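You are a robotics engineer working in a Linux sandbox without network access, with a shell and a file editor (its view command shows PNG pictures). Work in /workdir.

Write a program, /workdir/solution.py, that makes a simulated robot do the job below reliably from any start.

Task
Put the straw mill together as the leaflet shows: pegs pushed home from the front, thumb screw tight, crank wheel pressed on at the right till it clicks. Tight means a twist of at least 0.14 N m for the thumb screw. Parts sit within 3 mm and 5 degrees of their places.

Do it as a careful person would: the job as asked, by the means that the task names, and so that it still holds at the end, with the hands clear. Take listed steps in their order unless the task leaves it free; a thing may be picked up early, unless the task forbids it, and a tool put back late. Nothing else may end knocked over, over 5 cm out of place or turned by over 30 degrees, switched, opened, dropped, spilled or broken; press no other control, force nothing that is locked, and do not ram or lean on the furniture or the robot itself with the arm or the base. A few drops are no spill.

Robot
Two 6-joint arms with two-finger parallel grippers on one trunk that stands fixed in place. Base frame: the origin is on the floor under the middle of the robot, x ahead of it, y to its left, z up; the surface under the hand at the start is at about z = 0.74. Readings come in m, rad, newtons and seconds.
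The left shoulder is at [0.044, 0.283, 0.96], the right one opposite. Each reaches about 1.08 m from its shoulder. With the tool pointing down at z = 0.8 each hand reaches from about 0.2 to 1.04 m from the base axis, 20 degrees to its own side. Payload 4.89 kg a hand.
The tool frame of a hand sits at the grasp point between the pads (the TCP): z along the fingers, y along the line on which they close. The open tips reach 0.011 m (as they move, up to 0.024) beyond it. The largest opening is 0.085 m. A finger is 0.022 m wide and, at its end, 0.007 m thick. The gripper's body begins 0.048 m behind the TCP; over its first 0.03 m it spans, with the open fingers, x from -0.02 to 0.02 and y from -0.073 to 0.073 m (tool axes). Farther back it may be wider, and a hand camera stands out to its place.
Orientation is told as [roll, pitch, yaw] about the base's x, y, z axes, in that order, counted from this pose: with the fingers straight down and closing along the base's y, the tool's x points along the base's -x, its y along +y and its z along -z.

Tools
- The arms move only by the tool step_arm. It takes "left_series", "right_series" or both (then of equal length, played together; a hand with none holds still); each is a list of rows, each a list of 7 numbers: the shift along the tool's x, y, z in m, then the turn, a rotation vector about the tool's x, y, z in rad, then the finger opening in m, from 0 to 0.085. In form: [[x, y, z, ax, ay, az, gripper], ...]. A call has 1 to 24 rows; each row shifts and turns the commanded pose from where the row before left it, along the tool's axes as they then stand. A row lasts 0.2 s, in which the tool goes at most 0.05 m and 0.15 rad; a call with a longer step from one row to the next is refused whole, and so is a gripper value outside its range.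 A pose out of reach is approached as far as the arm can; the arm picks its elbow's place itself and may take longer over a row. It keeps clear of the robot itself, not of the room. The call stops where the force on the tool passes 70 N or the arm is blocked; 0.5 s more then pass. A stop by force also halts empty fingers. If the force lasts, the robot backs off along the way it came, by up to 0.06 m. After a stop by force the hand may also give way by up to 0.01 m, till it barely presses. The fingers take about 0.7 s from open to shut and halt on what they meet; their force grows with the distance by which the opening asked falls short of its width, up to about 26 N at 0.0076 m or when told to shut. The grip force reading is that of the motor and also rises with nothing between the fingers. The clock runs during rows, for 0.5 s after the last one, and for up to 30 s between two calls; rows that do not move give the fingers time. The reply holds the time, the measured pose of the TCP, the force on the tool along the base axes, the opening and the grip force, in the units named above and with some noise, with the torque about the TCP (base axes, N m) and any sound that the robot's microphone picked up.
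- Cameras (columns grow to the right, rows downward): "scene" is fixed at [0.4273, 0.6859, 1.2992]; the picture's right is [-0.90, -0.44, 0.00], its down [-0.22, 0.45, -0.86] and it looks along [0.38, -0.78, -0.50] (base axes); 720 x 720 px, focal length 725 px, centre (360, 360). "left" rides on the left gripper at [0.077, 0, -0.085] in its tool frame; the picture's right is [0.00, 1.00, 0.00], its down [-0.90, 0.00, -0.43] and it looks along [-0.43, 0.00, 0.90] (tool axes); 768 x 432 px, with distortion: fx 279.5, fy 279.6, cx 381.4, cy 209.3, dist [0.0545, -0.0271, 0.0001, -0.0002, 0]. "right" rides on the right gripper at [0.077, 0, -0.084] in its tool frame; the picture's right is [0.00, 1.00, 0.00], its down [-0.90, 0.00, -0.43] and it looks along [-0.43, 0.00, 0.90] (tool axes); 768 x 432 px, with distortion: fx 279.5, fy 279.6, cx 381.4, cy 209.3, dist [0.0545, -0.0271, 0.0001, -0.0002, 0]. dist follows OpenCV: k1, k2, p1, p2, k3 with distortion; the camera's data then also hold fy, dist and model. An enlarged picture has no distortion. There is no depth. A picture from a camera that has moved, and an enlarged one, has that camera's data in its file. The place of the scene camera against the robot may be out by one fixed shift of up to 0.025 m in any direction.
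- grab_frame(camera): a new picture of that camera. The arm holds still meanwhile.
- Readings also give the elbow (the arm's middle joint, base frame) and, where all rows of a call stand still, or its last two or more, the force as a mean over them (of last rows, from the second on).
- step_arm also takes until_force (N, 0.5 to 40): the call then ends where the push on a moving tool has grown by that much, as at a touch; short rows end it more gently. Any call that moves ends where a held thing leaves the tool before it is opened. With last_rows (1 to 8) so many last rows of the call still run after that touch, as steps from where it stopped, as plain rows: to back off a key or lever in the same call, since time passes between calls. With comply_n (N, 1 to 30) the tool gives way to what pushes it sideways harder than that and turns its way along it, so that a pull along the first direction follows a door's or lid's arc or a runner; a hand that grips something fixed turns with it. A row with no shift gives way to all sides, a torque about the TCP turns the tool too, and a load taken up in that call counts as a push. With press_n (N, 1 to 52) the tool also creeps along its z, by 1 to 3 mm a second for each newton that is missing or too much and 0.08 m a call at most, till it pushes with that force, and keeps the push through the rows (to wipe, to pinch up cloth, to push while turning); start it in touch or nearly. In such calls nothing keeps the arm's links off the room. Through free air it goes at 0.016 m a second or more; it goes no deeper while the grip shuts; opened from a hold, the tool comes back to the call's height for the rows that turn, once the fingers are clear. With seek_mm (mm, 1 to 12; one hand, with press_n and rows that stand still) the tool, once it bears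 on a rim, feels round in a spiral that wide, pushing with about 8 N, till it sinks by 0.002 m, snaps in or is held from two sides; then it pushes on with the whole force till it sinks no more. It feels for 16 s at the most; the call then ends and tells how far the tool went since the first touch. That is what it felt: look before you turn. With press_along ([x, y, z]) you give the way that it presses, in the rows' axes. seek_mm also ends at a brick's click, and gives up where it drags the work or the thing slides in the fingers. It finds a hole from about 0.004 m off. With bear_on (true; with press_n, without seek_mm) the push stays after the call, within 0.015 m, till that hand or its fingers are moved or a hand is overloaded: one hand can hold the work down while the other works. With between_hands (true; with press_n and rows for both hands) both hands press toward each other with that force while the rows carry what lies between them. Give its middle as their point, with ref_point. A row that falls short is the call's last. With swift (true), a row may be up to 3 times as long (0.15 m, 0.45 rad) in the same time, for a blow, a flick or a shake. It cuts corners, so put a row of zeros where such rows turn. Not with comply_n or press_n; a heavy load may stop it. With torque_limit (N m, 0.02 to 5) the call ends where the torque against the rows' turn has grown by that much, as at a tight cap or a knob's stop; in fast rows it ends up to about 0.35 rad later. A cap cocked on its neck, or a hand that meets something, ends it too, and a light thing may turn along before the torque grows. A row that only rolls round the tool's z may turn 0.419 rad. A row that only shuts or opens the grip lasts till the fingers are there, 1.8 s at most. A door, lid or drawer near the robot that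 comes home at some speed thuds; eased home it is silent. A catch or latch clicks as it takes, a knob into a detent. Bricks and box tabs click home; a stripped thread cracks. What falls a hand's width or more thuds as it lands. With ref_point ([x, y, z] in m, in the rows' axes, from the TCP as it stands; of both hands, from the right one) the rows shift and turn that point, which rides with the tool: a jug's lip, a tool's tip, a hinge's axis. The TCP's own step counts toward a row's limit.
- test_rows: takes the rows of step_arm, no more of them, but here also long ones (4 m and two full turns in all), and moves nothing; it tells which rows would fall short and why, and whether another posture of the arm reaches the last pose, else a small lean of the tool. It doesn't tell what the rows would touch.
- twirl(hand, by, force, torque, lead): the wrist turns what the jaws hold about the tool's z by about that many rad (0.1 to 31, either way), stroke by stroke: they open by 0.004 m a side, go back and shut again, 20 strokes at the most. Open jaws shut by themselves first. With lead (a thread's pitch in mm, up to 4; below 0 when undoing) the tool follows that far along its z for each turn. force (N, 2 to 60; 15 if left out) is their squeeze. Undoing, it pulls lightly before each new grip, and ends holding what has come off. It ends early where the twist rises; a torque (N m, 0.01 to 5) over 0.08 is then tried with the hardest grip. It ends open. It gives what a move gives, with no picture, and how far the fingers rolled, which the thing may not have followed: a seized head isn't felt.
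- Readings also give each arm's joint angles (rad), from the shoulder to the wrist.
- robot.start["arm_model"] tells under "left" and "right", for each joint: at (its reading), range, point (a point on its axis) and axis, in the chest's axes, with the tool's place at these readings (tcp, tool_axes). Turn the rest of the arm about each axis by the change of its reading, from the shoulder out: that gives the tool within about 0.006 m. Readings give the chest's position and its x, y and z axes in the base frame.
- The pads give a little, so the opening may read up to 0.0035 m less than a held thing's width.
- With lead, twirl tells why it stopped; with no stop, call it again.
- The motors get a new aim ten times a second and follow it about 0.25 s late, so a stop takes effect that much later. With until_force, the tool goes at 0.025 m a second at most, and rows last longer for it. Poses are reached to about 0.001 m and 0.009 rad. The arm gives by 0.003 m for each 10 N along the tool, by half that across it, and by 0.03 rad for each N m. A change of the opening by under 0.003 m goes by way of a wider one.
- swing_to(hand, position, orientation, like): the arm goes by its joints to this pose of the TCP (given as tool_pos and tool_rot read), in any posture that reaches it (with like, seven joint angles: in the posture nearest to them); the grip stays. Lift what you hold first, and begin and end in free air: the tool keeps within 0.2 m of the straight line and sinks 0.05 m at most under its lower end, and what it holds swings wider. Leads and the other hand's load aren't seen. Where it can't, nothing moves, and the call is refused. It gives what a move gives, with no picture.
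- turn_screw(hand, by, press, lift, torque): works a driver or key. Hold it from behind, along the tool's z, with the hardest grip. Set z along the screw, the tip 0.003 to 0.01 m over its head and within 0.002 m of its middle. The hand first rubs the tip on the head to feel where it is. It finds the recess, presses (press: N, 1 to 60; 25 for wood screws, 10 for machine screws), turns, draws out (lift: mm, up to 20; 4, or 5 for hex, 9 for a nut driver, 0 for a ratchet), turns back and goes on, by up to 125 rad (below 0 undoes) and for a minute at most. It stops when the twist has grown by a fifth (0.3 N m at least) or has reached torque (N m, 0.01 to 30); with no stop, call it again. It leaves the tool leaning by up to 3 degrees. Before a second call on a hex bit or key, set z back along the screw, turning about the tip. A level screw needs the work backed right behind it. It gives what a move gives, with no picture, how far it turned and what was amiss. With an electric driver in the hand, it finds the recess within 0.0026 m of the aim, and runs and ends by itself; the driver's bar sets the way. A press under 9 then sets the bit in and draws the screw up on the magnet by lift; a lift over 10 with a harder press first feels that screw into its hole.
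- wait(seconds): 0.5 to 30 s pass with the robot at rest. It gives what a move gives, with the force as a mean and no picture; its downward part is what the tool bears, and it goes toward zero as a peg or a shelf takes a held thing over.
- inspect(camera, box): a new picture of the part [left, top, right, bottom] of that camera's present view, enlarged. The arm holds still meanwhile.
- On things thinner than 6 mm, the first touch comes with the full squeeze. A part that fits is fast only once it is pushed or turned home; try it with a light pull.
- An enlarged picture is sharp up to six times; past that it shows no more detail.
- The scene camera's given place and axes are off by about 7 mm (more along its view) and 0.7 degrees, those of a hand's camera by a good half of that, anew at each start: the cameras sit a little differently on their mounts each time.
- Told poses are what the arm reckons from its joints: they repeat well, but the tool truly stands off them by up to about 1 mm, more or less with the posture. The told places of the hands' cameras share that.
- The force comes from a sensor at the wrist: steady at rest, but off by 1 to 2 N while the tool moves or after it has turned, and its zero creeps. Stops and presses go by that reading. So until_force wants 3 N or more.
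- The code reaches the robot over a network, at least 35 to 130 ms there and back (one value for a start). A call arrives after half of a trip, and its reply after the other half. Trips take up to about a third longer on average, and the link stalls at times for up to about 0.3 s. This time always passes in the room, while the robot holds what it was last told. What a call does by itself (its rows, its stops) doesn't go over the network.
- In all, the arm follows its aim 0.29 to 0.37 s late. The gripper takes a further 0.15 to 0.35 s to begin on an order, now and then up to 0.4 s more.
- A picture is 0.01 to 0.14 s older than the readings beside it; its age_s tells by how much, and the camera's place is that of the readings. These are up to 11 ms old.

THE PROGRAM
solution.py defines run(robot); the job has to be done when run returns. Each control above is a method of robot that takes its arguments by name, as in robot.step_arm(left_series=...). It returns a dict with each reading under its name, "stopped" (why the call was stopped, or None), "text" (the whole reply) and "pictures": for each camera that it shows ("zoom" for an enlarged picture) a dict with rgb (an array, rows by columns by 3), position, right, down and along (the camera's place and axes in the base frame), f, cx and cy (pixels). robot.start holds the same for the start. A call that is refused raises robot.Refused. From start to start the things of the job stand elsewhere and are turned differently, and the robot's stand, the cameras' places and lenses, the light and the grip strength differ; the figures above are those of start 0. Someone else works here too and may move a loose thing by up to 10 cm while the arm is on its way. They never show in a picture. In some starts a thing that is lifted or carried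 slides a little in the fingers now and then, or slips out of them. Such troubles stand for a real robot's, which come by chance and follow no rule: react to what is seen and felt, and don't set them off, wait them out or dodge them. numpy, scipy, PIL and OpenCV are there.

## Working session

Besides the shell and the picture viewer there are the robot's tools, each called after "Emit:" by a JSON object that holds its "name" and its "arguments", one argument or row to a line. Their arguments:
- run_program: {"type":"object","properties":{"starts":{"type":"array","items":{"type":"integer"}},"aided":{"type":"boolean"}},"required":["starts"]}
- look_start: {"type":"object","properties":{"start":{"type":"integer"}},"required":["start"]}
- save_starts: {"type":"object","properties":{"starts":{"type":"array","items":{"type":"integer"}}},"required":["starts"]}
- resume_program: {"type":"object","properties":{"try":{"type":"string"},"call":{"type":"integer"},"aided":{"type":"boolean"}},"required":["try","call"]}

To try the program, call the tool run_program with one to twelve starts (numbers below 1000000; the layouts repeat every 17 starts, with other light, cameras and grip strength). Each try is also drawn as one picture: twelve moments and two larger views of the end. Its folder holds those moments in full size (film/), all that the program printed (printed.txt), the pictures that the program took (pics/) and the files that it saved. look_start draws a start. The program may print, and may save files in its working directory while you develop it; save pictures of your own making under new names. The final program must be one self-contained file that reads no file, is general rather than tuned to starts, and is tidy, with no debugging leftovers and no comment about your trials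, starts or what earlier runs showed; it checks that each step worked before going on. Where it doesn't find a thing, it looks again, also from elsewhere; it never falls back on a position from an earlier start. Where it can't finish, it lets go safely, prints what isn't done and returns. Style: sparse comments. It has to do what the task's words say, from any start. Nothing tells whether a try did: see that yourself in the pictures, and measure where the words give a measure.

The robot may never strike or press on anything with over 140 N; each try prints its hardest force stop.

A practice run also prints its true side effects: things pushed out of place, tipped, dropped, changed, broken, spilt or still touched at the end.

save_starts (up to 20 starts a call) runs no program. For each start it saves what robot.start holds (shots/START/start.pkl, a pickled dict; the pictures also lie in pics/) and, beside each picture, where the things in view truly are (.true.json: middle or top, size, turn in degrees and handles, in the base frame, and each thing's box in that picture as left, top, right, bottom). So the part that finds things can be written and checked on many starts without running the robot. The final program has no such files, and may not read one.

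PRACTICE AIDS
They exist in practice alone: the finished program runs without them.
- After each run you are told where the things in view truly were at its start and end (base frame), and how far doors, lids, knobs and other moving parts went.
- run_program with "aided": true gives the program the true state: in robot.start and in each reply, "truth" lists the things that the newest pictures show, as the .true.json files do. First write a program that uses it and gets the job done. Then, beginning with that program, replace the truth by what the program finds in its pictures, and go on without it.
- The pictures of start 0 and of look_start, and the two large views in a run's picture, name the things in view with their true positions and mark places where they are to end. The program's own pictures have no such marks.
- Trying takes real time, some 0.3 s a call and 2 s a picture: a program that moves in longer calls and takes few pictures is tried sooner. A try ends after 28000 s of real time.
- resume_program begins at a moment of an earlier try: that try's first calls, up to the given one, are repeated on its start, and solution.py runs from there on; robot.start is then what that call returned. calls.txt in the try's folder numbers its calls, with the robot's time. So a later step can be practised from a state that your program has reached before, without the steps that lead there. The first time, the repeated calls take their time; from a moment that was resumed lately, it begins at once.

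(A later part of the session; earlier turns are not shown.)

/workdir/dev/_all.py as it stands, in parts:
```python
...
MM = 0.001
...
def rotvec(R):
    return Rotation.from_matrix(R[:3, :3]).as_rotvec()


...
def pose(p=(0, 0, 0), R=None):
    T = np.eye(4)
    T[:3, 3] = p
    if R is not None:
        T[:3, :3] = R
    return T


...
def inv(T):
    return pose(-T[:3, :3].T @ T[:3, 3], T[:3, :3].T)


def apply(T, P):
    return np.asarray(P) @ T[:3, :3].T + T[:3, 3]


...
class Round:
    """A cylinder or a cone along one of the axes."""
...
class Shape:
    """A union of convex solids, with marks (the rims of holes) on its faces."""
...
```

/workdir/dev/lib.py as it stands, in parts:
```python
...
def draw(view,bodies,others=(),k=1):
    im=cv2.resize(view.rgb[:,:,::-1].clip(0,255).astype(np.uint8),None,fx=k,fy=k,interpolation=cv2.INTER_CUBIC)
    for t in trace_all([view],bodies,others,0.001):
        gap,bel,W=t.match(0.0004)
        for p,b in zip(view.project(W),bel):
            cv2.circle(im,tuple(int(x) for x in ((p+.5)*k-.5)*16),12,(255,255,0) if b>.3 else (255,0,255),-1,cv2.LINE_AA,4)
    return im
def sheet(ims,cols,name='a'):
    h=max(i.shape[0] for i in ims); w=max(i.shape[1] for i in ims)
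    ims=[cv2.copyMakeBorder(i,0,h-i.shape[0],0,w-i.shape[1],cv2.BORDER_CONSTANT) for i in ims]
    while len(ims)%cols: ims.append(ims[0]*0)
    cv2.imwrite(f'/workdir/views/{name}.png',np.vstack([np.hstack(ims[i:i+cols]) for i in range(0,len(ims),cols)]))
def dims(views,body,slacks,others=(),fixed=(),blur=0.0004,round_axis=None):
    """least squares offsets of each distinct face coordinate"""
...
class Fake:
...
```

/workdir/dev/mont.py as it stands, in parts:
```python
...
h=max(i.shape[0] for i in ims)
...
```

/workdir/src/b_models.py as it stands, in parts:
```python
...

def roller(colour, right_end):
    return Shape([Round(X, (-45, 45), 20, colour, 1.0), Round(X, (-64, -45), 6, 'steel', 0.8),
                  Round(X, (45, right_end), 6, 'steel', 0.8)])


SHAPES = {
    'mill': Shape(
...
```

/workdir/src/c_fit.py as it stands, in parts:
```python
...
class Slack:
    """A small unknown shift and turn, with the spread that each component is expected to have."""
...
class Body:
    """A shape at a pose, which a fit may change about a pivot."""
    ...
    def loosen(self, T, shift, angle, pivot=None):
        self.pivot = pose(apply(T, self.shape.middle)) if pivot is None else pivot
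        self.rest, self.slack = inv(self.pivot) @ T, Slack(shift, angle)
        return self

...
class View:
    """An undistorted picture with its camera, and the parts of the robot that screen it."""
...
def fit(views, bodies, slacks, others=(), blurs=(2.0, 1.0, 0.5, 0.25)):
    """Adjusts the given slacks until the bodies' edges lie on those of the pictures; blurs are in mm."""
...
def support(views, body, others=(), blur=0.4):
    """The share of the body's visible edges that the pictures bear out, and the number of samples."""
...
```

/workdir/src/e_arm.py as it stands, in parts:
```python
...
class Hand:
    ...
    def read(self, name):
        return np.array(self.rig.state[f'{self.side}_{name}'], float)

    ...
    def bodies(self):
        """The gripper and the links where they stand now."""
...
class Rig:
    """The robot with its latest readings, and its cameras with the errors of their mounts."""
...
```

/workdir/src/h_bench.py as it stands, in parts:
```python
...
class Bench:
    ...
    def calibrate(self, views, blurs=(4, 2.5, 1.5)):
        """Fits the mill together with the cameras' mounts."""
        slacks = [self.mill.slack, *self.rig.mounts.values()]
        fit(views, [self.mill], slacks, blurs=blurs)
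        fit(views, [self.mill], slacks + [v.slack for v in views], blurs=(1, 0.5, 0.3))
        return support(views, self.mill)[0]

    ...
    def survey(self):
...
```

View /workdir/start0/pics/000_scene.png

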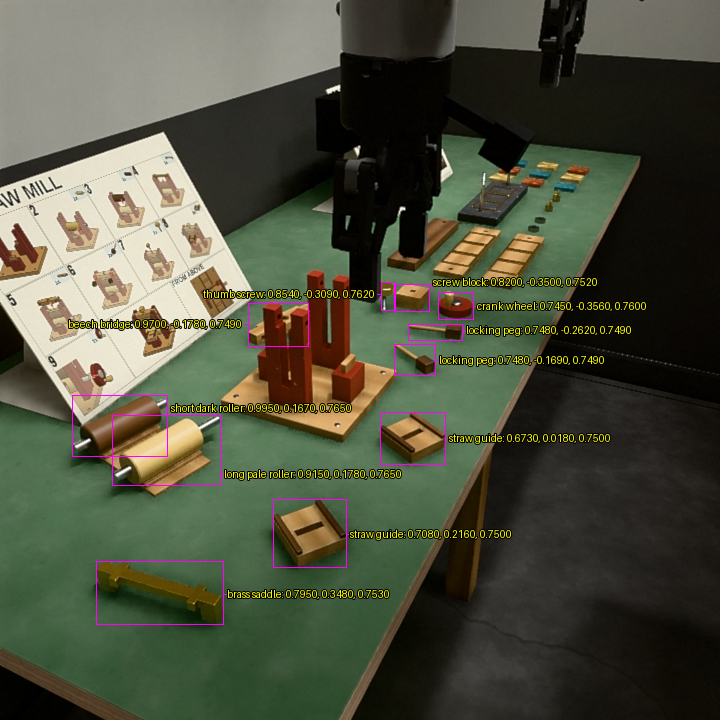

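```bash
cd /workdir && ls runs/010_start8 runs/010_start8/film views | head -120; cat runs/010_start8/log.txt; cat dev/lib.py
```

```text
runs/010_start8:
calls.txt
ck044.pkl
ck066.pkl
ck091.pkl
ck113.pkl
film
film.png
log.txt
o048h.jpg
o053h.jpg
o056h.jpg
o056s.jpg
o059h.jpg
o059s.jpg
o066h.jpg
o066s.jpg
o070h.jpg
o075h.jpg
o078h.jpg
o078s.jpg
o081h.jpg
o081s.jpg
o086h.jpg
o086s.jpg
o091h.jpg
o091s.jpg
o095h.jpg
o100h.jpg
o104h.jpg
o104s.jpg
o107h.jpg
o107s.jpg
o113h.jpg
o113s.jpg
pics
printed.txt
replies.txt
solution.py
survey.pkl

runs/010_start8/film:
00_0s.png
01_15s.png
02_35s.png
03_51s.png
04_65s.png
05_101s.png
06_114s.png
07_135s.png
08_152s.png
09_171s.png
10_205s.png
11_224s.png

views:
a.png
b.png
c.png
[27] scene (0.95 1189) [-9.1  6.6  0.3 -7.1  4.7 -8. ]
[27] leaflet [1.71, 1.61, 1.62, 1.27, 1.2, 1.2] [ 1.1 -0. ]
[44] calib 0.95 8 [889.4 -29.5 740. ] [ 1.2 -2.2 -2.1  0.5 -5.   9.1] [ 1.5  0.4  0.4  2.9  2.  -4.7]
[44] found wheel 1.43 [ 807.8 -350.7  759.3]
[44] found peg 1.41 [ 713.6 -103.5  749.6]
[44] found saddle 1.40 [738.1   8.7 753.3]
[44] found guide 1.39 [952.5 271.5 750.5]
[44] found guide 1.39 [759.1 338.6 749.5]
[44] found bridge 1.38 [ 956.3 -228.1  748.8]
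[44] found peg 1.37 [ 838.  -171.5  749.7]
[44] found screw 1.31 [ 900.2 -381.9  762.1]
[44] found block 1.28 [ 925.7 -357.7  752.6]
[44] found pale roller 1.24 [779.3 192.8 764.1]
[44] found dark roller 1.22 [852.7 159.4 764. ]
[44] plan pale roller left 2.86 seat 0.00 [-2.   0.  16.2]
[48]   relocate pale roller 0.90 250 [-1.1 -0.6 -0.3 -1.1  0.6 -4.6]
[50]   at part [ 0.6  0.2 -0.5] [0.5 1.4 4.1]
[51]   closed 40.00 29.70 [ 1.1 -0.5  1.1]
[53]   sight pale roller (0.91 221) [-0.4 -1.4 -0.9  1.9  1.1  3.2]
[56]   sight pale roller (0.91 220) (0.14 203) [ 1.   0.5 -0.3 -0.3  2.7  1.7] mill (0.96 655) (0.47 419) [-0.6 -0.3  0.4 -0.1  0.3  2.5]
[59]   sight pale roller (0.93 221) (0.19 201) [-0.1 -0.  -0.3  0.2 -2.7  1.6] mill (0.97 627) (0.53 447) [-0.7 -0.3  0.3 -0.7  1.2  2.2]
[59]   aim [ 0.8 -0.5  0. ] [2.4 3.6 3.8] [ 0.9  0.3 -1.7]
[62]   in [ 0.2 -0.1 -2. ] [2.4 3.6 3.8] [-0.5  0.5 -2. ] False
[66]   examine pale roller (0.90 136) (0.25 123) [-0.2 -0.1 53.3] [0.  3.6 0.4]
[66] plan dark roller left 0.15 seat 0.00 [ 2.   0.  16.2]
[70]   relocate dark roller 0.91 222 [-0.7  0.3 -0.6  0.1 -0.1 -3.2]
[72]   at part [ 0.2 -0.3 -0.2] [1.9 2.  0.8]
[73]   closed 40.00 30.20 [0.3 0.  0.3]
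[75]   sight dark roller (0.95 201) [-0.   1.2 -0.5 -1.4 -1.1  2.7]
[78]   sight dark roller (0.96 192) (0.16 192) [-1.3 -0.3  0.4  0.4 -9.7  0.1] mill (0.97 406) (0.45 405) [-0.8  0.4 -0.   1.3  2.7  0.3]
[81]   sight dark roller (0.95 191) (0.19 190) [ 0.3  0.2  0.1 -0.1 -3.7 -0.8] mill (0.96 367) (0.49 414) [-0.7  0.3 -0.1  1.4  2.3  0.3]
[81]   aim [ 0.1 -0.7  0. ] [-2.5 -1.9  2.7] [ 0.6  0.  -1.2]
[83]   in [ -0.4   0.1 -26.7] [ 1.5 -2.  -5.8] [ 0.1  0.3 -2.3] True
[86]   sight dark roller (0.96 126) (0.33 98) [ 0.4 -0.1 -1.   0.2  5.7 -0.8] mill (0.97 436) (0.49 527) [-0.4  0.6  0.4  2.1  3.9  0.9]
[86]   aim [-0.8  0.5 -0. ] [-3.1  4.5 -4.6] [ 4.8  0.6 -4.6]
[87]   in [-0.5  0.4 -0.2] [-0.2  1.4 -2.2] [ 4.2 -0.7  2.9] False
[91]   examine dark roller (0.98 118) (0.12 104) [ 0.9  0.6 91.9] [ 0.  -1.2 -0.2]
[91] plan saddle right 4.09 seat 0.00 [-2.9  0.  41.5]
[95]   relocate saddle 0.94 196 [ 0.8 -0.9  0.2  1.2  0.  -0.6]
[97]   at part [-0.2  0.5 -0.5] [-2.7  2.6  4.1]
[98]   closed 12.00 29.70 [-0.3 -0.3  0.6]
[100]   sight saddle (0.91 113) [-0.5  1.3  0.5 -4.7  9.2  4.8]
[104]   sight saddle (0.84 122) (0.19 253) [-0.3 -0.3  0.9  3.9 34.5 -7.1] mill (0.97 374) (0.40 386) [ 1.3  0.1  1.2 -0.2 -1.1  0.6]
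[107]   sight saddle (0.90 112) (0.21 248) [  1.8  -0.   -1.7   0.5 -36.4  -3.3] mill (0.92 433) (0.46 426) [ 1.4  0.2  1.1  0.  -1.2  1.1]
[107]   aim [ 0.3 -0.1  0. ] [-1.1 40.9 -8. ] [-6.6 10.9 -2.6]
[109]   in [0.1 0.2 0.2] [-4.9 -4.1 -0.9] [2.4 0.3 0.6] False
[113]   examine saddle (0.92 234) (0.32 140) [ 1.4  0.8 96.2] [ 2.9 -3.7  0.1]
[113] SETBACK no way was found to bring the bridge to its place
import glob,os,json,pickle,sys
_src=''.join(open(f).read() for f in sorted(glob.glob('/workdir/src/[a-m]_*.py')))
open('/workdir/dev/_all.py','w').write(_src)
exec(compile(_src,'/workdir/dev/_all.py','exec'))
np.set_printoptions(precision=2,suppress=True,linewidth=170)
def draw(view,bodies,others=(),k=1):
    im=cv2.resize(view.rgb[:,:,::-1].clip(0,255).astype(np.uint8),None,fx=k,fy=k,interpolation=cv2.INTER_CUBIC)
    for t in trace_all([view],bodies,others,0.001):
        gap,bel,W=t.match(0.0004)
        for p,b in zip(view.project(W),bel):
            cv2.circle(im,tuple(int(x) for x in ((p+.5)*k-.5)*16),12,(255,255,0) if b>.3 else (255,0,255),-1,cv2.LINE_AA,4)
    return im
def sheet(ims,cols,name='a'):
    h=max(i.shape[0] for i in ims); w=max(i.shape[1] for i in ims)
    ims=[cv2.copyMakeBorder(i,0,h-i.shape[0],0,w-i.shape[1],cv2.BORDER_CONSTANT) for i in ims]
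    while len(ims)%cols: ims.append(ims[0]*0)
    cv2.imwrite(f'/workdir/views/{name}.png',np.vstack([np.hstack(ims[i:i+cols]) for i in range(0,len(ims),cols)]))
def dims(views,body,slacks,others=(),fixed=(),blur=0.0004,round_axis=None):
    """least squares offsets of each distinct face coordinate"""
    idx={id(s):6*i for i,s in enumerate(slacks)}; n0=6*len(slacks); keys={}; rows=[]
    vals=[sorted(set(np.abs(body.shape.edges[np.abs(body.shape.edges[:,3+a])<1e-6][:,a]*1000).round(2))) for a in range(3)]
    for t in trace_all(views,[body],others,0.002):
        terms,gap,w=t.equations(blur)
        g=terms[2][1][:,:3]@body.pivot[:3,:3].T@body.T[:3,:3]
        E=body.shape.edges
        for i in range(len(gap)):
            r={}
            for s,J in terms:
                if id(s) in idx:
                    for j in range(6): r[idx[id(s)]+j]=J[i,j]
            e=E[norm(E[:,:3]-t.P[i]).argmin()]
            if round_axis is None:
                if np.abs(e[3:6]).max()>0.9999:
                  for a in range(3):
                    key=('xyz'[a],round(abs(e[a])*1000,2))
                    if abs(e[3+a])<1e-6 and key not in fixed: r[n0+keys.setdefault(key,len(keys))]=g[i,a]*(np.sign(e[a]) or 1)
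            else:
                ax=round_axis; p=t.P[i]; rad=p-(p@ax)*ax
                rim=abs(unit(g[i])@ax)>0.01
                if rim:
                    key=('a',round(e[:3]@ax*1000,1),round(norm(e[:3]-(e[:3]@ax)*ax)*1000,0))
                    if key[:2] not in fixed: r[n0+keys.setdefault(key,len(keys))]=g[i]@ax
                key=('r',round(norm((e[:3]-(e[:3]@ax)*ax) if rim else rad)*1000,1),0)
                if key[:2] not in fixed: r[n0+keys.setdefault(key,len(keys))]=g[i]@unit(rad)
            rows.append((r,gap[i],w[i]))
    N=n0+len(keys); J=np.zeros((len(rows),N))
    for i,(r,_,_) in enumerate(rows):
        for k,v in r.items(): J[i,k]=v
    gap=np.array([r[1] for r in rows]); w=np.array([r[2] for r in rows])
    prior=np.r_[np.concatenate([s.sigma for s in slacks]),np.full(len(keys),0.002)]**-2.
    H=np.diag(prior)+J.T@(J*w[:,None]); x=np.linalg.solve(H,J.T@(gap*w)-prior*np.r_[np.concatenate([s.x for s in slacks]),np.zeros(len(keys))])
    sd=np.sqrt(np.diag(np.linalg.inv(H)))
    print(body.kind,'; '.join(f'{k[0]}{k[1]}{"/%d"%k[2] if len(k)>2 else ""}->{k[1]+x[n0+keys[k]]*1000:.2f}({sd[n0+keys[k]]*1000:.2f})' for k in sorted(keys) if sd[n0+keys[k]]<0.0005))
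NAMES={'long pale roller':'pale roller','short dark roller':'dark roller','brass saddle':'saddle','beech bridge':'bridge','locking peg':'peg','straw guide':'guide','thumb screw':'screw','crank wheel':'wheel','screw block':'block'}
def truth(s):
    T={}
    for c in ['scene','left','right']:
        for t in json.load(open(f'/workdir/shots/{s%17}/pics/000_{c}.true.json'))['things']: T[(t['name'],tuple(t['centre']))]=t
    out=[]
    for t in T.values():
        if t['name'] in NAMES:
            k=NAMES[t['name']]; R=rot(Z*np.radians(t['yaw']+(180 if 'roller' in k else 0)))
            out.append(Body(k,pose(np.array(t['centre'])-R@SHAPES[k].middle,R)))
    return out
def true_mill(s):
    T=pickle.load(open('/workdir/dev/mills.pkl','rb'))[s%17]
    if s%17==15: return pose([.84,-.08,.74],rot(-Z*np.pi/2))
    if s%17==9: return pose([.73,.19,.74])
    return pose([min((.84,.89),key=lambda v:abs(v-T[0,3])),min((-.03,-.08,-.13),key=lambda v:abs(v-T[1,3])),.74],rot(-Z*np.pi/2))
import time
class Fake:
    class Refused(Exception): pass
    def __init__(s,start): s.start=start
def fake_rig(s): return Rig(Fake(pickle.load(open(f'/workdir/shots/{s}/start.pkl','rb'))))
def note(*a): print(*a)
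def load_survey(folder,n=20):
    start,log=pickle.load(open(f'/workdir/runs/{folder}/survey.pkl','rb'))
    s=int(folder.split('start')[1]); rig=Rig(Fake(start)); views=[]; scene=[]
    for side,p,st in log[:n]:
        rig.state=st
        (scene if side=='scene' else views).append(View(p,rig.mounts[side],[b for h in rig.hands for b in h.bodies()]))
    b=Bench(rig); M=true_mill(s); b.mill=Body('mill',M).loosen(M,(.02,.02,.001),(0,0,.2)); b.fixtures=[b.mill]; b.calibrate(views); b.find_leaflet(views[:10])
    return s,b,views,scene
```

```bash
cd /workdir && python - <<'E'
import re
s=open('src/h_bench.py').read()
s=s.replace("slacks = [self.mill.slack, *self.rig.mounts.values()]","slacks = [self.mill.slack] + [self.rig.mounts[h.side] for h in self.rig.hands]")
s=s.replace("Fits the mill together with the cameras' mounts.","Fits the mill together with the mounts of the hands' cameras.")
open('src/h_bench.py','w').write(s)
E
cat dev/mont.py; ls runs/010_start8/pics | tail -50; ls runs/010_start5/pics | tail -30; cat runs/010_start5/log.txt | tail -30
```

```text
import sys, cv2, numpy as np
out,cols,w=sys.argv[1],int(sys.argv[2]),int(sys.argv[3])
ims=[cv2.imread(f) for f in sys.argv[4:]]
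ims=[cv2.resize(i,(w,int(i.shape[0]*w/i.shape[1])),interpolation=cv2.INTER_AREA) for i in ims]
h=max(i.shape[0] for i in ims)
ims=[cv2.copyMakeBorder(i,0,h-i.shape[0],0,0,cv2.BORDER_CONSTANT) for i in ims]
for i,f in zip(ims,sys.argv[4:]): cv2.putText(i,f.split('/')[-1][:-4],(3,14),0,0.45,(0,255,255),1)
while len(ims)%cols: ims.append(ims[0]*0)
cv2.imwrite(out,np.vstack([np.hstack(ims[i:i+cols]) for i in range(0,len(ims),cols)]))
067_zoom.json
067_zoom.png
070_zoom.json
070_zoom.png
071_zoom.json
071_zoom.png
073_zoom.json
073_zoom.png
074_zoom.json
074_zoom.png
082_zoom.json
082_zoom.png
083_zoom.json
083_zoom.png
088_zoom.json
088_zoom.png
094_zoom.json
094_zoom.png
097_zoom.json
097_zoom.png
098_zoom.json
098_zoom.png
100_zoom.json
100_zoom.png
101_zoom.json
101_zoom.png
106_zoom.json
106_zoom.png
107_zoom.json
107_zoom.png
112_zoom.json
112_zoom.png
113_zoom.json
113_zoom.png
118_zoom.json
118_zoom.png
123_zoom.json
123_zoom.png
127_zoom.json
127_zoom.png
128_zoom.json
128_zoom.png
130_zoom.json
130_zoom.png
131_zoom.json
131_zoom.png
137_zoom.json
137_zoom.png
138_zoom.json
138_zoom.png
051_zoom.json
051_zoom.png
053_zoom.json
053_zoom.png
056_zoom.json
056_zoom.png
062_zoom.json
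062_zoom.png
068_zoom.json
068_zoom.png
071_zoom.json
071_zoom.png
072_zoom.json
072_zoom.png
074_zoom.json
074_zoom.png
075_zoom.json
075_zoom.png
078_zoom.json
078_zoom.png
079_zoom.json
079_zoom.png
083_zoom.json
083_zoom.png
084_zoom.json
084_zoom.png
087_zoom.json
087_zoom.png
089_zoom.json
089_zoom.png
[44] found wheel 1.42 [ 711.4 -408.2  760.5]
[44] found peg 1.42 [ 697.  -339.1  750.1]
[44] found peg 1.41 [ 834.1 -287.5  749.3]
[44] found guide 1.40 [1009.5  110.   749.5]
[44] found guide 1.40 [680.  233.  750.2]
[44] found bridge 1.34 [ 930.2 -423.8  749.3]
[44] found saddle 1.28 [702.7 134.8 752.4]
[44] found block 1.27 [ 819.8 -448.4  752. ]
[44] found screw 1.23 [ 817.1 -416.1  762.9]
[44] found dark roller 1.20 [903.7 121.6 763.4]
[44] found pale roller 1.16 [822.8 121.6 764.3]
[44] plan pale roller right 1.27 seat 0.00 [ 2.  -1.7 16.1]
[48]   relocate pale roller 0.85 249 [ 0.4 -0.3  0.1 -3.   0.4 -5.7]
[50]   at part [ 0.7  0.3 -0.4] [-5.   1.9  3.8]
[51]   closed 40.00 39.80 [0.5 0.3 1.2]
[53]   sight pale roller (0.72 222) [ -0.3   0.4   1.8  -1.9 -49.5 -17.7]
[56]   sight pale roller (0.80 217) (0.16 229) [ -0.1   0.6   1.6  -0.6 -41.    7.9] mill (0.93 512) (0.17 417) [-0.  -0.7  0.9  1.3 -0.5 -2.5]
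[59]   sight pale roller (0.81 221) (0.27 232) [-0.6 -0.5 -1.1  0.6 39.6 -2.4] mill (0.93 515) (0.15 480) [ 0.1 -0.4  0.6  1.2 -1.6 -1.6]
[59]   aim [ 0.8 -0.3  0. ] [-0.8 39.6 -1.8] [ 0.3 -0.8 -2.2]
[60]   in [   0.3   -0.8 -109.4] [-5.3  2.6 -5.5] [ 0.3  2.  -3.2] True
[63]   sight pale roller (0.83 224) (0.32 210) [-0.8  0.3  0.2 -0.1 31.4  3.3] mill (0.94 617) (0.16 497) [-0.  -0.3  0.6  0.4 -1.2 -3.4]
[63]   aim [ 0.5  0.2 -0. ] [ 0.9 26.1 -1.6] [ 0.1  0.4 -1.9]
[64]   in [   0.5   -0.4 -107. ] [-5.3  1.2  2.1] [-0.6  0.2 -2.7] True
[67]   sight pale roller (0.72 220) (0.23 200) [-0.6 -0.1  0.2  1.  78.3  4.4] mill (0.92 621) (0.15 490) [-0.1 -0.6  0.6  0.2 -1.5 -3.1]
[67]   aim [2.  0.1 0. ] [-2.6 79.2  6.4] [ 0.6  0.1 -2.2]
[68]   in [   0.7   -0.8 -105. ] [ 1.5  3.2 -0.3] [-1.   0.3 -1.6] True
[71]   sight pale roller (0.68 220) (0.20 201) [-1.5  0.2 -0.4 -0.4 90.  -0.5] mill (0.90 643) (0.16 501) [-0.1 -0.5  0.4  1.  -0.7 -2.5]
[71]   aim [ 2.2 -0.   0. ] [ 1.7 94.  -0.7] [ 0.  -0.5 -1.6]
[72]   in [   0.4   -0.3 -103.1] [-3.9  1.1 -2.3] [-0.1  0.4 -1.6] True
[73] SETBACK the pale roller does not go in
```

```bash
cd /workdir && python dev/mont.py views/a.png 2 800 runs/010_start8/pics/{073,074,097,098}_zoom.png runs/010_start5/pics/{074,075}_zoom.png
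```

```text
(no output)
```

View /workdir/views/a.png

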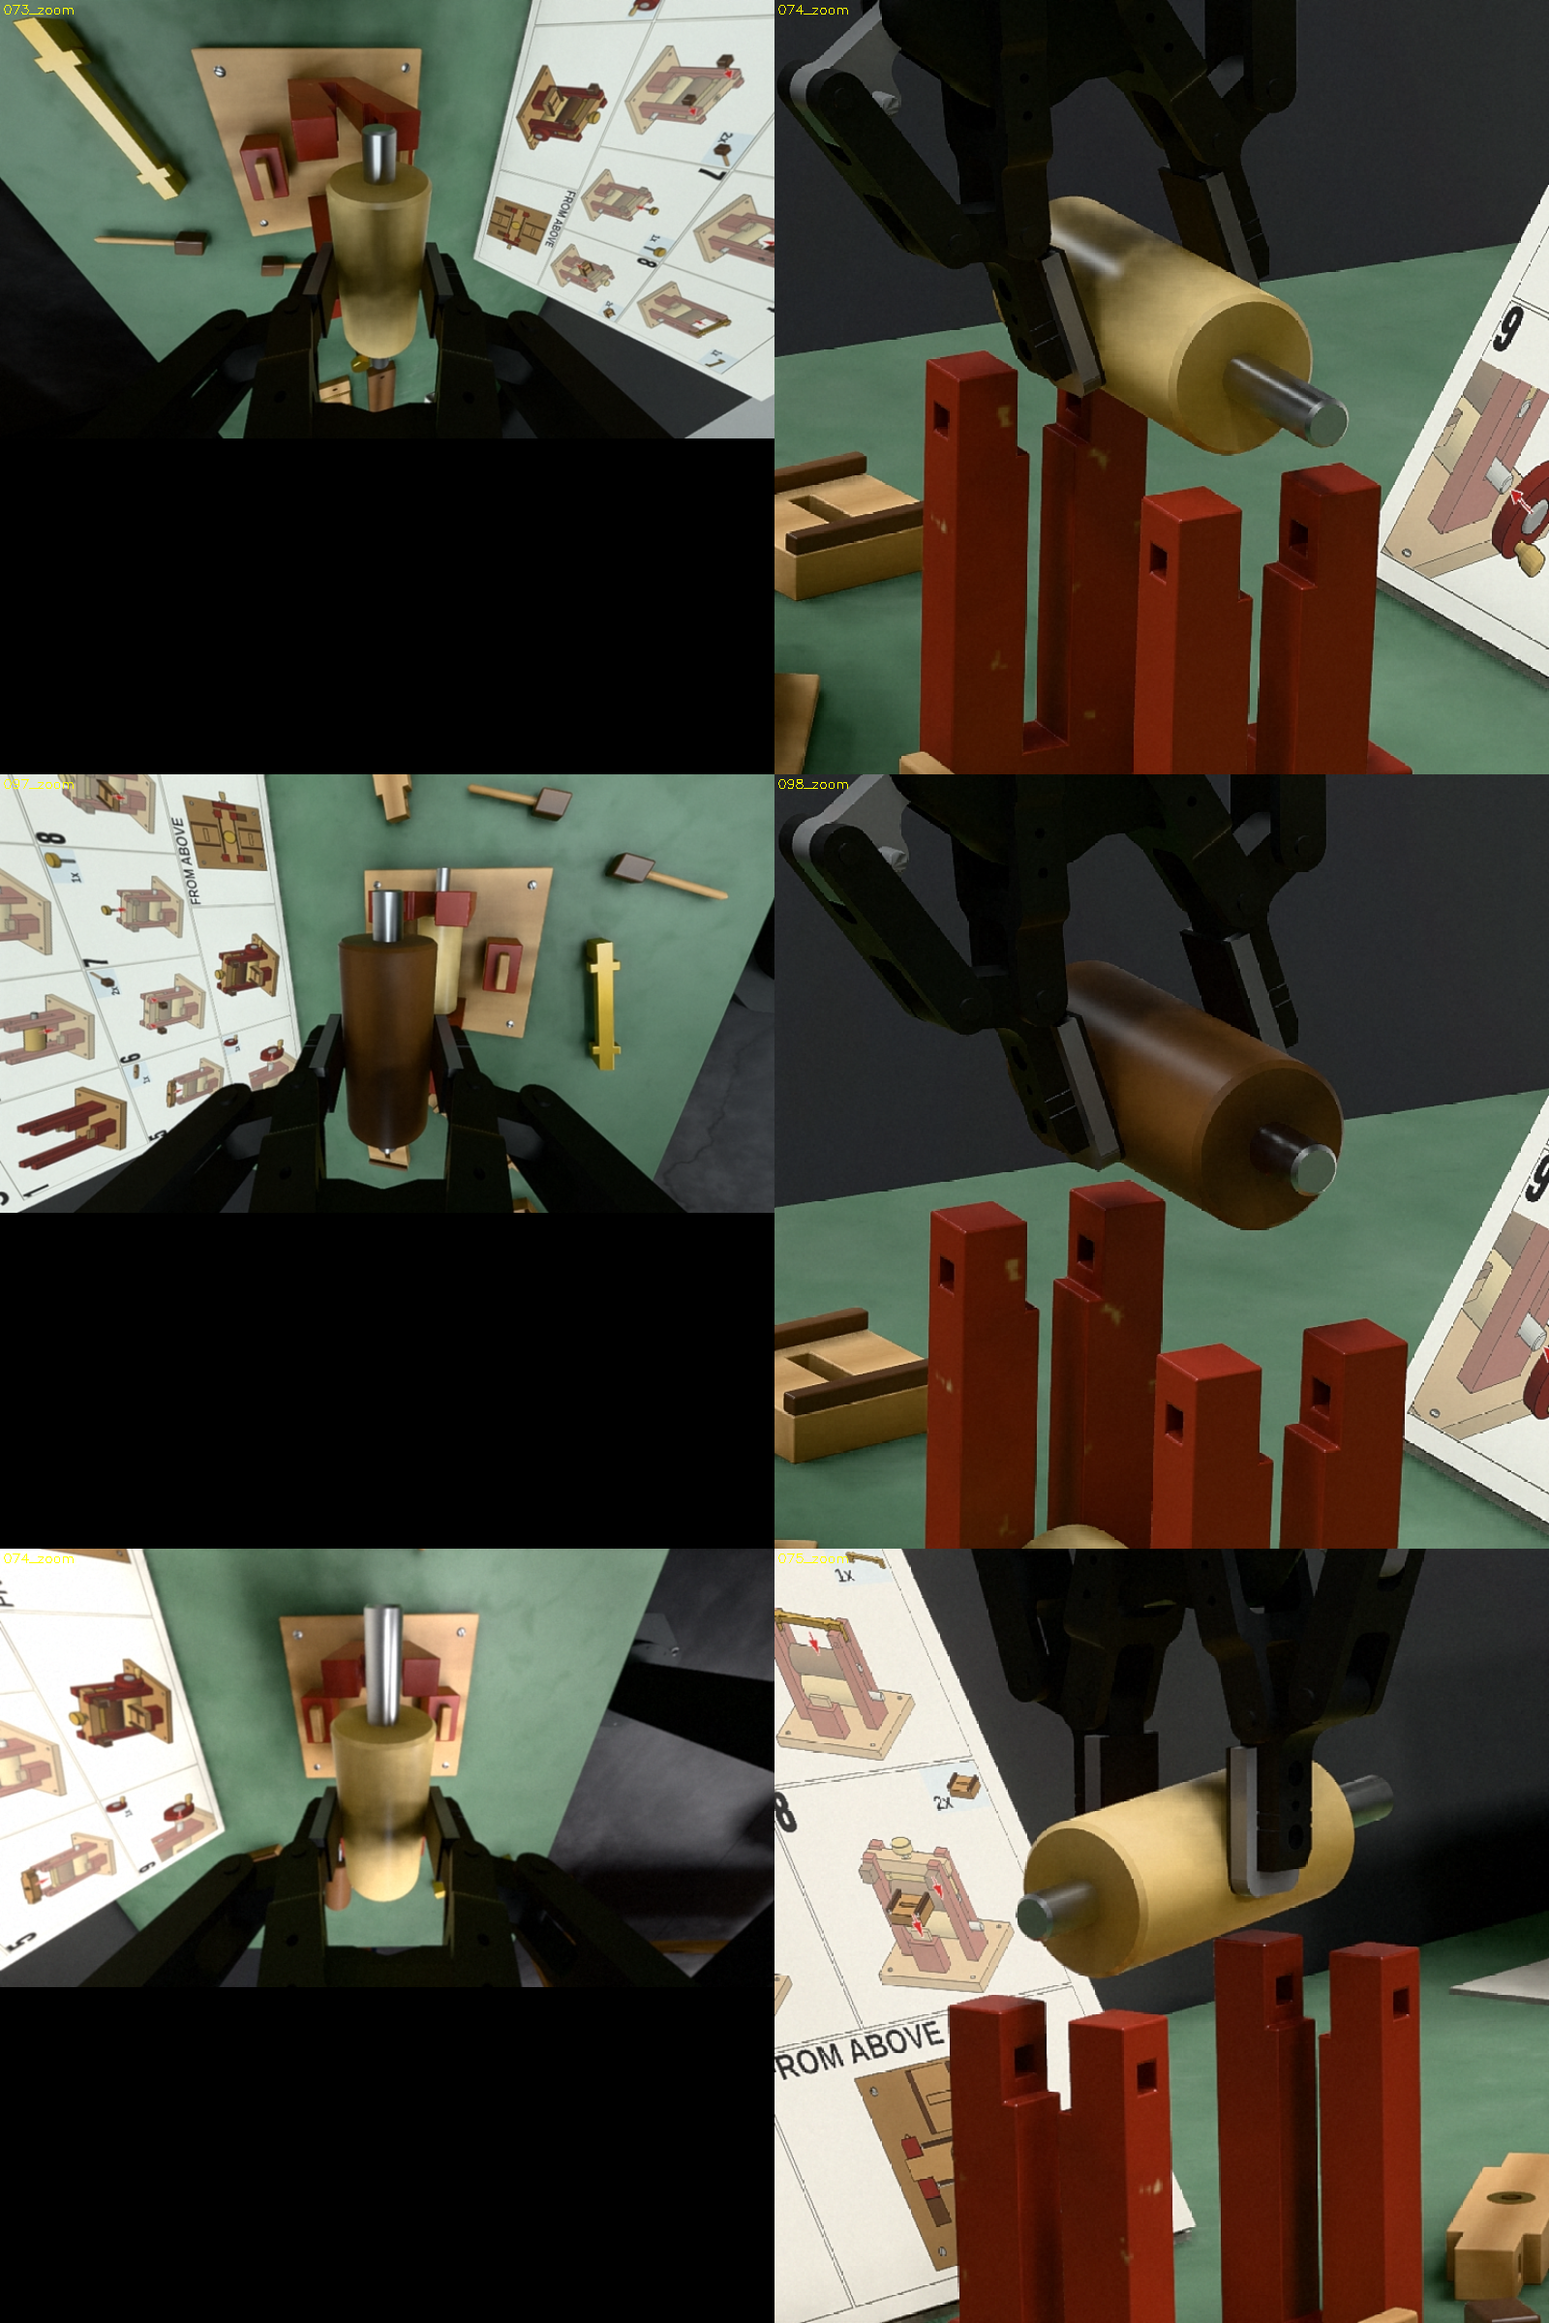

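```bash
cd /workdir && python - <<'E'
s=open('src/b_models.py').read()
old=s[s.index("def roller("):s.index("SHAPES = {")]
new='''def chamfered(axis, span, radius, colour, cut, ends=(0, 1)):
    inner = span[0] + cut * (0 in ends), span[1] - cut * (1 in ends)
    cones = [Round(axis, (span[0], inner[0] + 1e-3), (radius - cut, radius), colour, rims=(0,)),
             Round(axis, (inner[1] - 1e-3, span[1]), (radius, radius - cut), colour, rims=(1,))]
    return [Round(axis, inner, radius, colour)] + [cones[k] for k in ends]


def roller(colour, right_end):
    return Shape(chamfered(X, (-45, 45), 20, colour, 1.5) + chamfered(X, (-64, -45), 6, 'steel', 1.0, (0,))
                 + chamfered(X, (45, right_end), 6, 'steel', 1.0, (1,)))


'''
open('src/b_models.py','w').write(s.replace(old,new))
E
cat > dev/r1.py <<'E'
from lib import *
ims=[]
for folder,sm in (('010_start8',[-9.1,6.6,0.3,-7.1,4.7,-8.]),('010_start5',None)):
    start,log=pickle.load(open(f'/workdir/runs/{folder}/survey.pkl','rb'))
    ck=pickle.load(open(f'/workdir/runs/{folder}/ck044.pkl','rb'))
    rig=Rig(Fake(start))
    for k,x in ck['mounts'].items(): rig.mounts[k].x=np.array(x)
    line=[l for l in open(f'/workdir/runs/{folder}/log.txt') if 'scene' in l][0]
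    rig.mounts['scene'].x=np.array(line.split('[')[2].split(']')[0].split(),float)/1000
    M=np.array(ck['fixtures'][0][1])
    def view(i):
        side,p,st=log[i]; rig.state=st
        return View(p,rig.mounts[side],[b for h in rig.hands for b in h.bodies()])
    idx=[i for i,l in enumerate(log) if l[0]=='scene'][2:]
    print(idx)
    for n,kind,side in ((0,'pale roller',1),(1,'pale roller',1),(3,'dark roller',1),(4,'dark roller',1)) if '8' in folder else ((0,'pale roller',0),(1,'pale roller',0)):
        views=[view(idx[n]-1),view(idx[n])]; hand=rig.hands[side]
        spot=apply(M,[0,0,.17])
        T=pose(apply(hand.T,[0,0,.016]),M[:3,:3]); T[:2,3]=M[:2,3]
        part=Body(kind,T).loosen(T,.003,.06); mill=Body('mill',M).loosen(M,MM,.003,pose(spot)); others=[part,mill]
        views[1].slack=Slack(2*MM,.002)
        fit(views,[mill],[mill.slack,views[1].slack],others,(1,.5,.25))
        fit(views,[part],[part.slack],others,(2,1,.5,.25))
        F=inv(mill.T)@part.T
        print(kind,[support([v],b,others) for b in others for v in views],F[:3,3]*1000,rotvec(F)*1000, views[1].slack.x*1000)
        dims(views,part,[part.slack],others,round_axis=X)
        ims+=[draw(views[1],others,others),draw(views[0],others,others)]
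sheet([ims[k] for k in (2,3,6,7,10,11)],2)
E
cd dev && python r1.py
```

```text
[23, 25, 27, 31, 33, 35, 37, 41, 43, 45]
pale roller [(0.9077874968212235, 270), (0.877100290204254, 267), (0.9654056062097998, 657), (0.9799131187130945, 478)] [ -0.94   0.65 197.78] [ 2.51  4.11 -0.34] [ 1.67 -1.01  0.18  0.33 -1.21 -1.46]
pale roller r5.0/0->4.96(0.12); r6.0/0->5.98(0.06); r18.5/0->18.46(0.06); r20.0/0->20.00(0.04)
pale roller [(0.9063432810115313, 270), (0.8949307305416534, 266), (0.9646907412620758, 626), (0.971977086155817, 526)] [ -1.02   0.53 177.1 ] [-25.26  -3.54  -1.23] [ 1.25 -1.6  -0.49 -0.31 -0.98 -0.42]
pale roller r5.0/0->4.98(0.13); r6.0/0->6.01(0.06); r18.5/0->18.50(0.06); r20.0/0->20.05(0.04)
dark roller [(0.9321486794374189, 245), (0.9162725461927331, 254), (0.9538945175393689, 426), (0.9755550193424914, 460)] [  0.1    0.92 196.99] [22.38 -0.73  0.03] [-0.23 -0.73  1.1   0.56 -0.2   0.84]
dark roller r5.0/0->4.97(0.13); r6.0/0->6.02(0.07); r18.5/0->18.53(0.08); r20.0/0->19.94(0.04)
dark roller [(0.9206162821837022, 244), (0.910461642986876, 256), (0.9404659480994576, 375), (0.9220951062266142, 487)] [  0.17   0.44 179.17] [ 23.99 -12.85  -8.99] [ 0.01 -0.52  1.05  0.73 -0.27  0.38]
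dark roller r5.0/0->4.93(0.13); r6.0/0->6.08(0.07); r18.5/0->18.55(0.08); r20.0/0->19.94(0.04)
[23, 25, 27, 29, 31]
pale roller [(0.8680114212555825, 269), (0.9028320043047345, 302), (0.9572243919763019, 476), (0.9715385842356006, 479)] [  0.17  -0.74 200.24] [-47.74 -49.05 -19.46] [-0.42 -1.49  0.16 -0.05  0.99  1.29]
pale roller r5.0/0->4.95(0.14); r6.0/0->6.01(0.06); r18.5/0->18.49(0.07); r20.0/0->20.11(0.04)
pale roller [(0.8563674373306278, 269), (0.9050469995157723, 305), (0.9399700801728583, 490), (0.9662758411443068, 566)] [  1.3   -0.   181.47] [-78.02 -84.8  -16.27] [-0.33 -1.32 -0.07 -0.19  0.58  1.76]
pale roller r5.0/0->4.98(0.15); r6.0/0->6.08(0.06); r18.5/0->18.56(0.07); r20.0/0->20.12(0.04)
```

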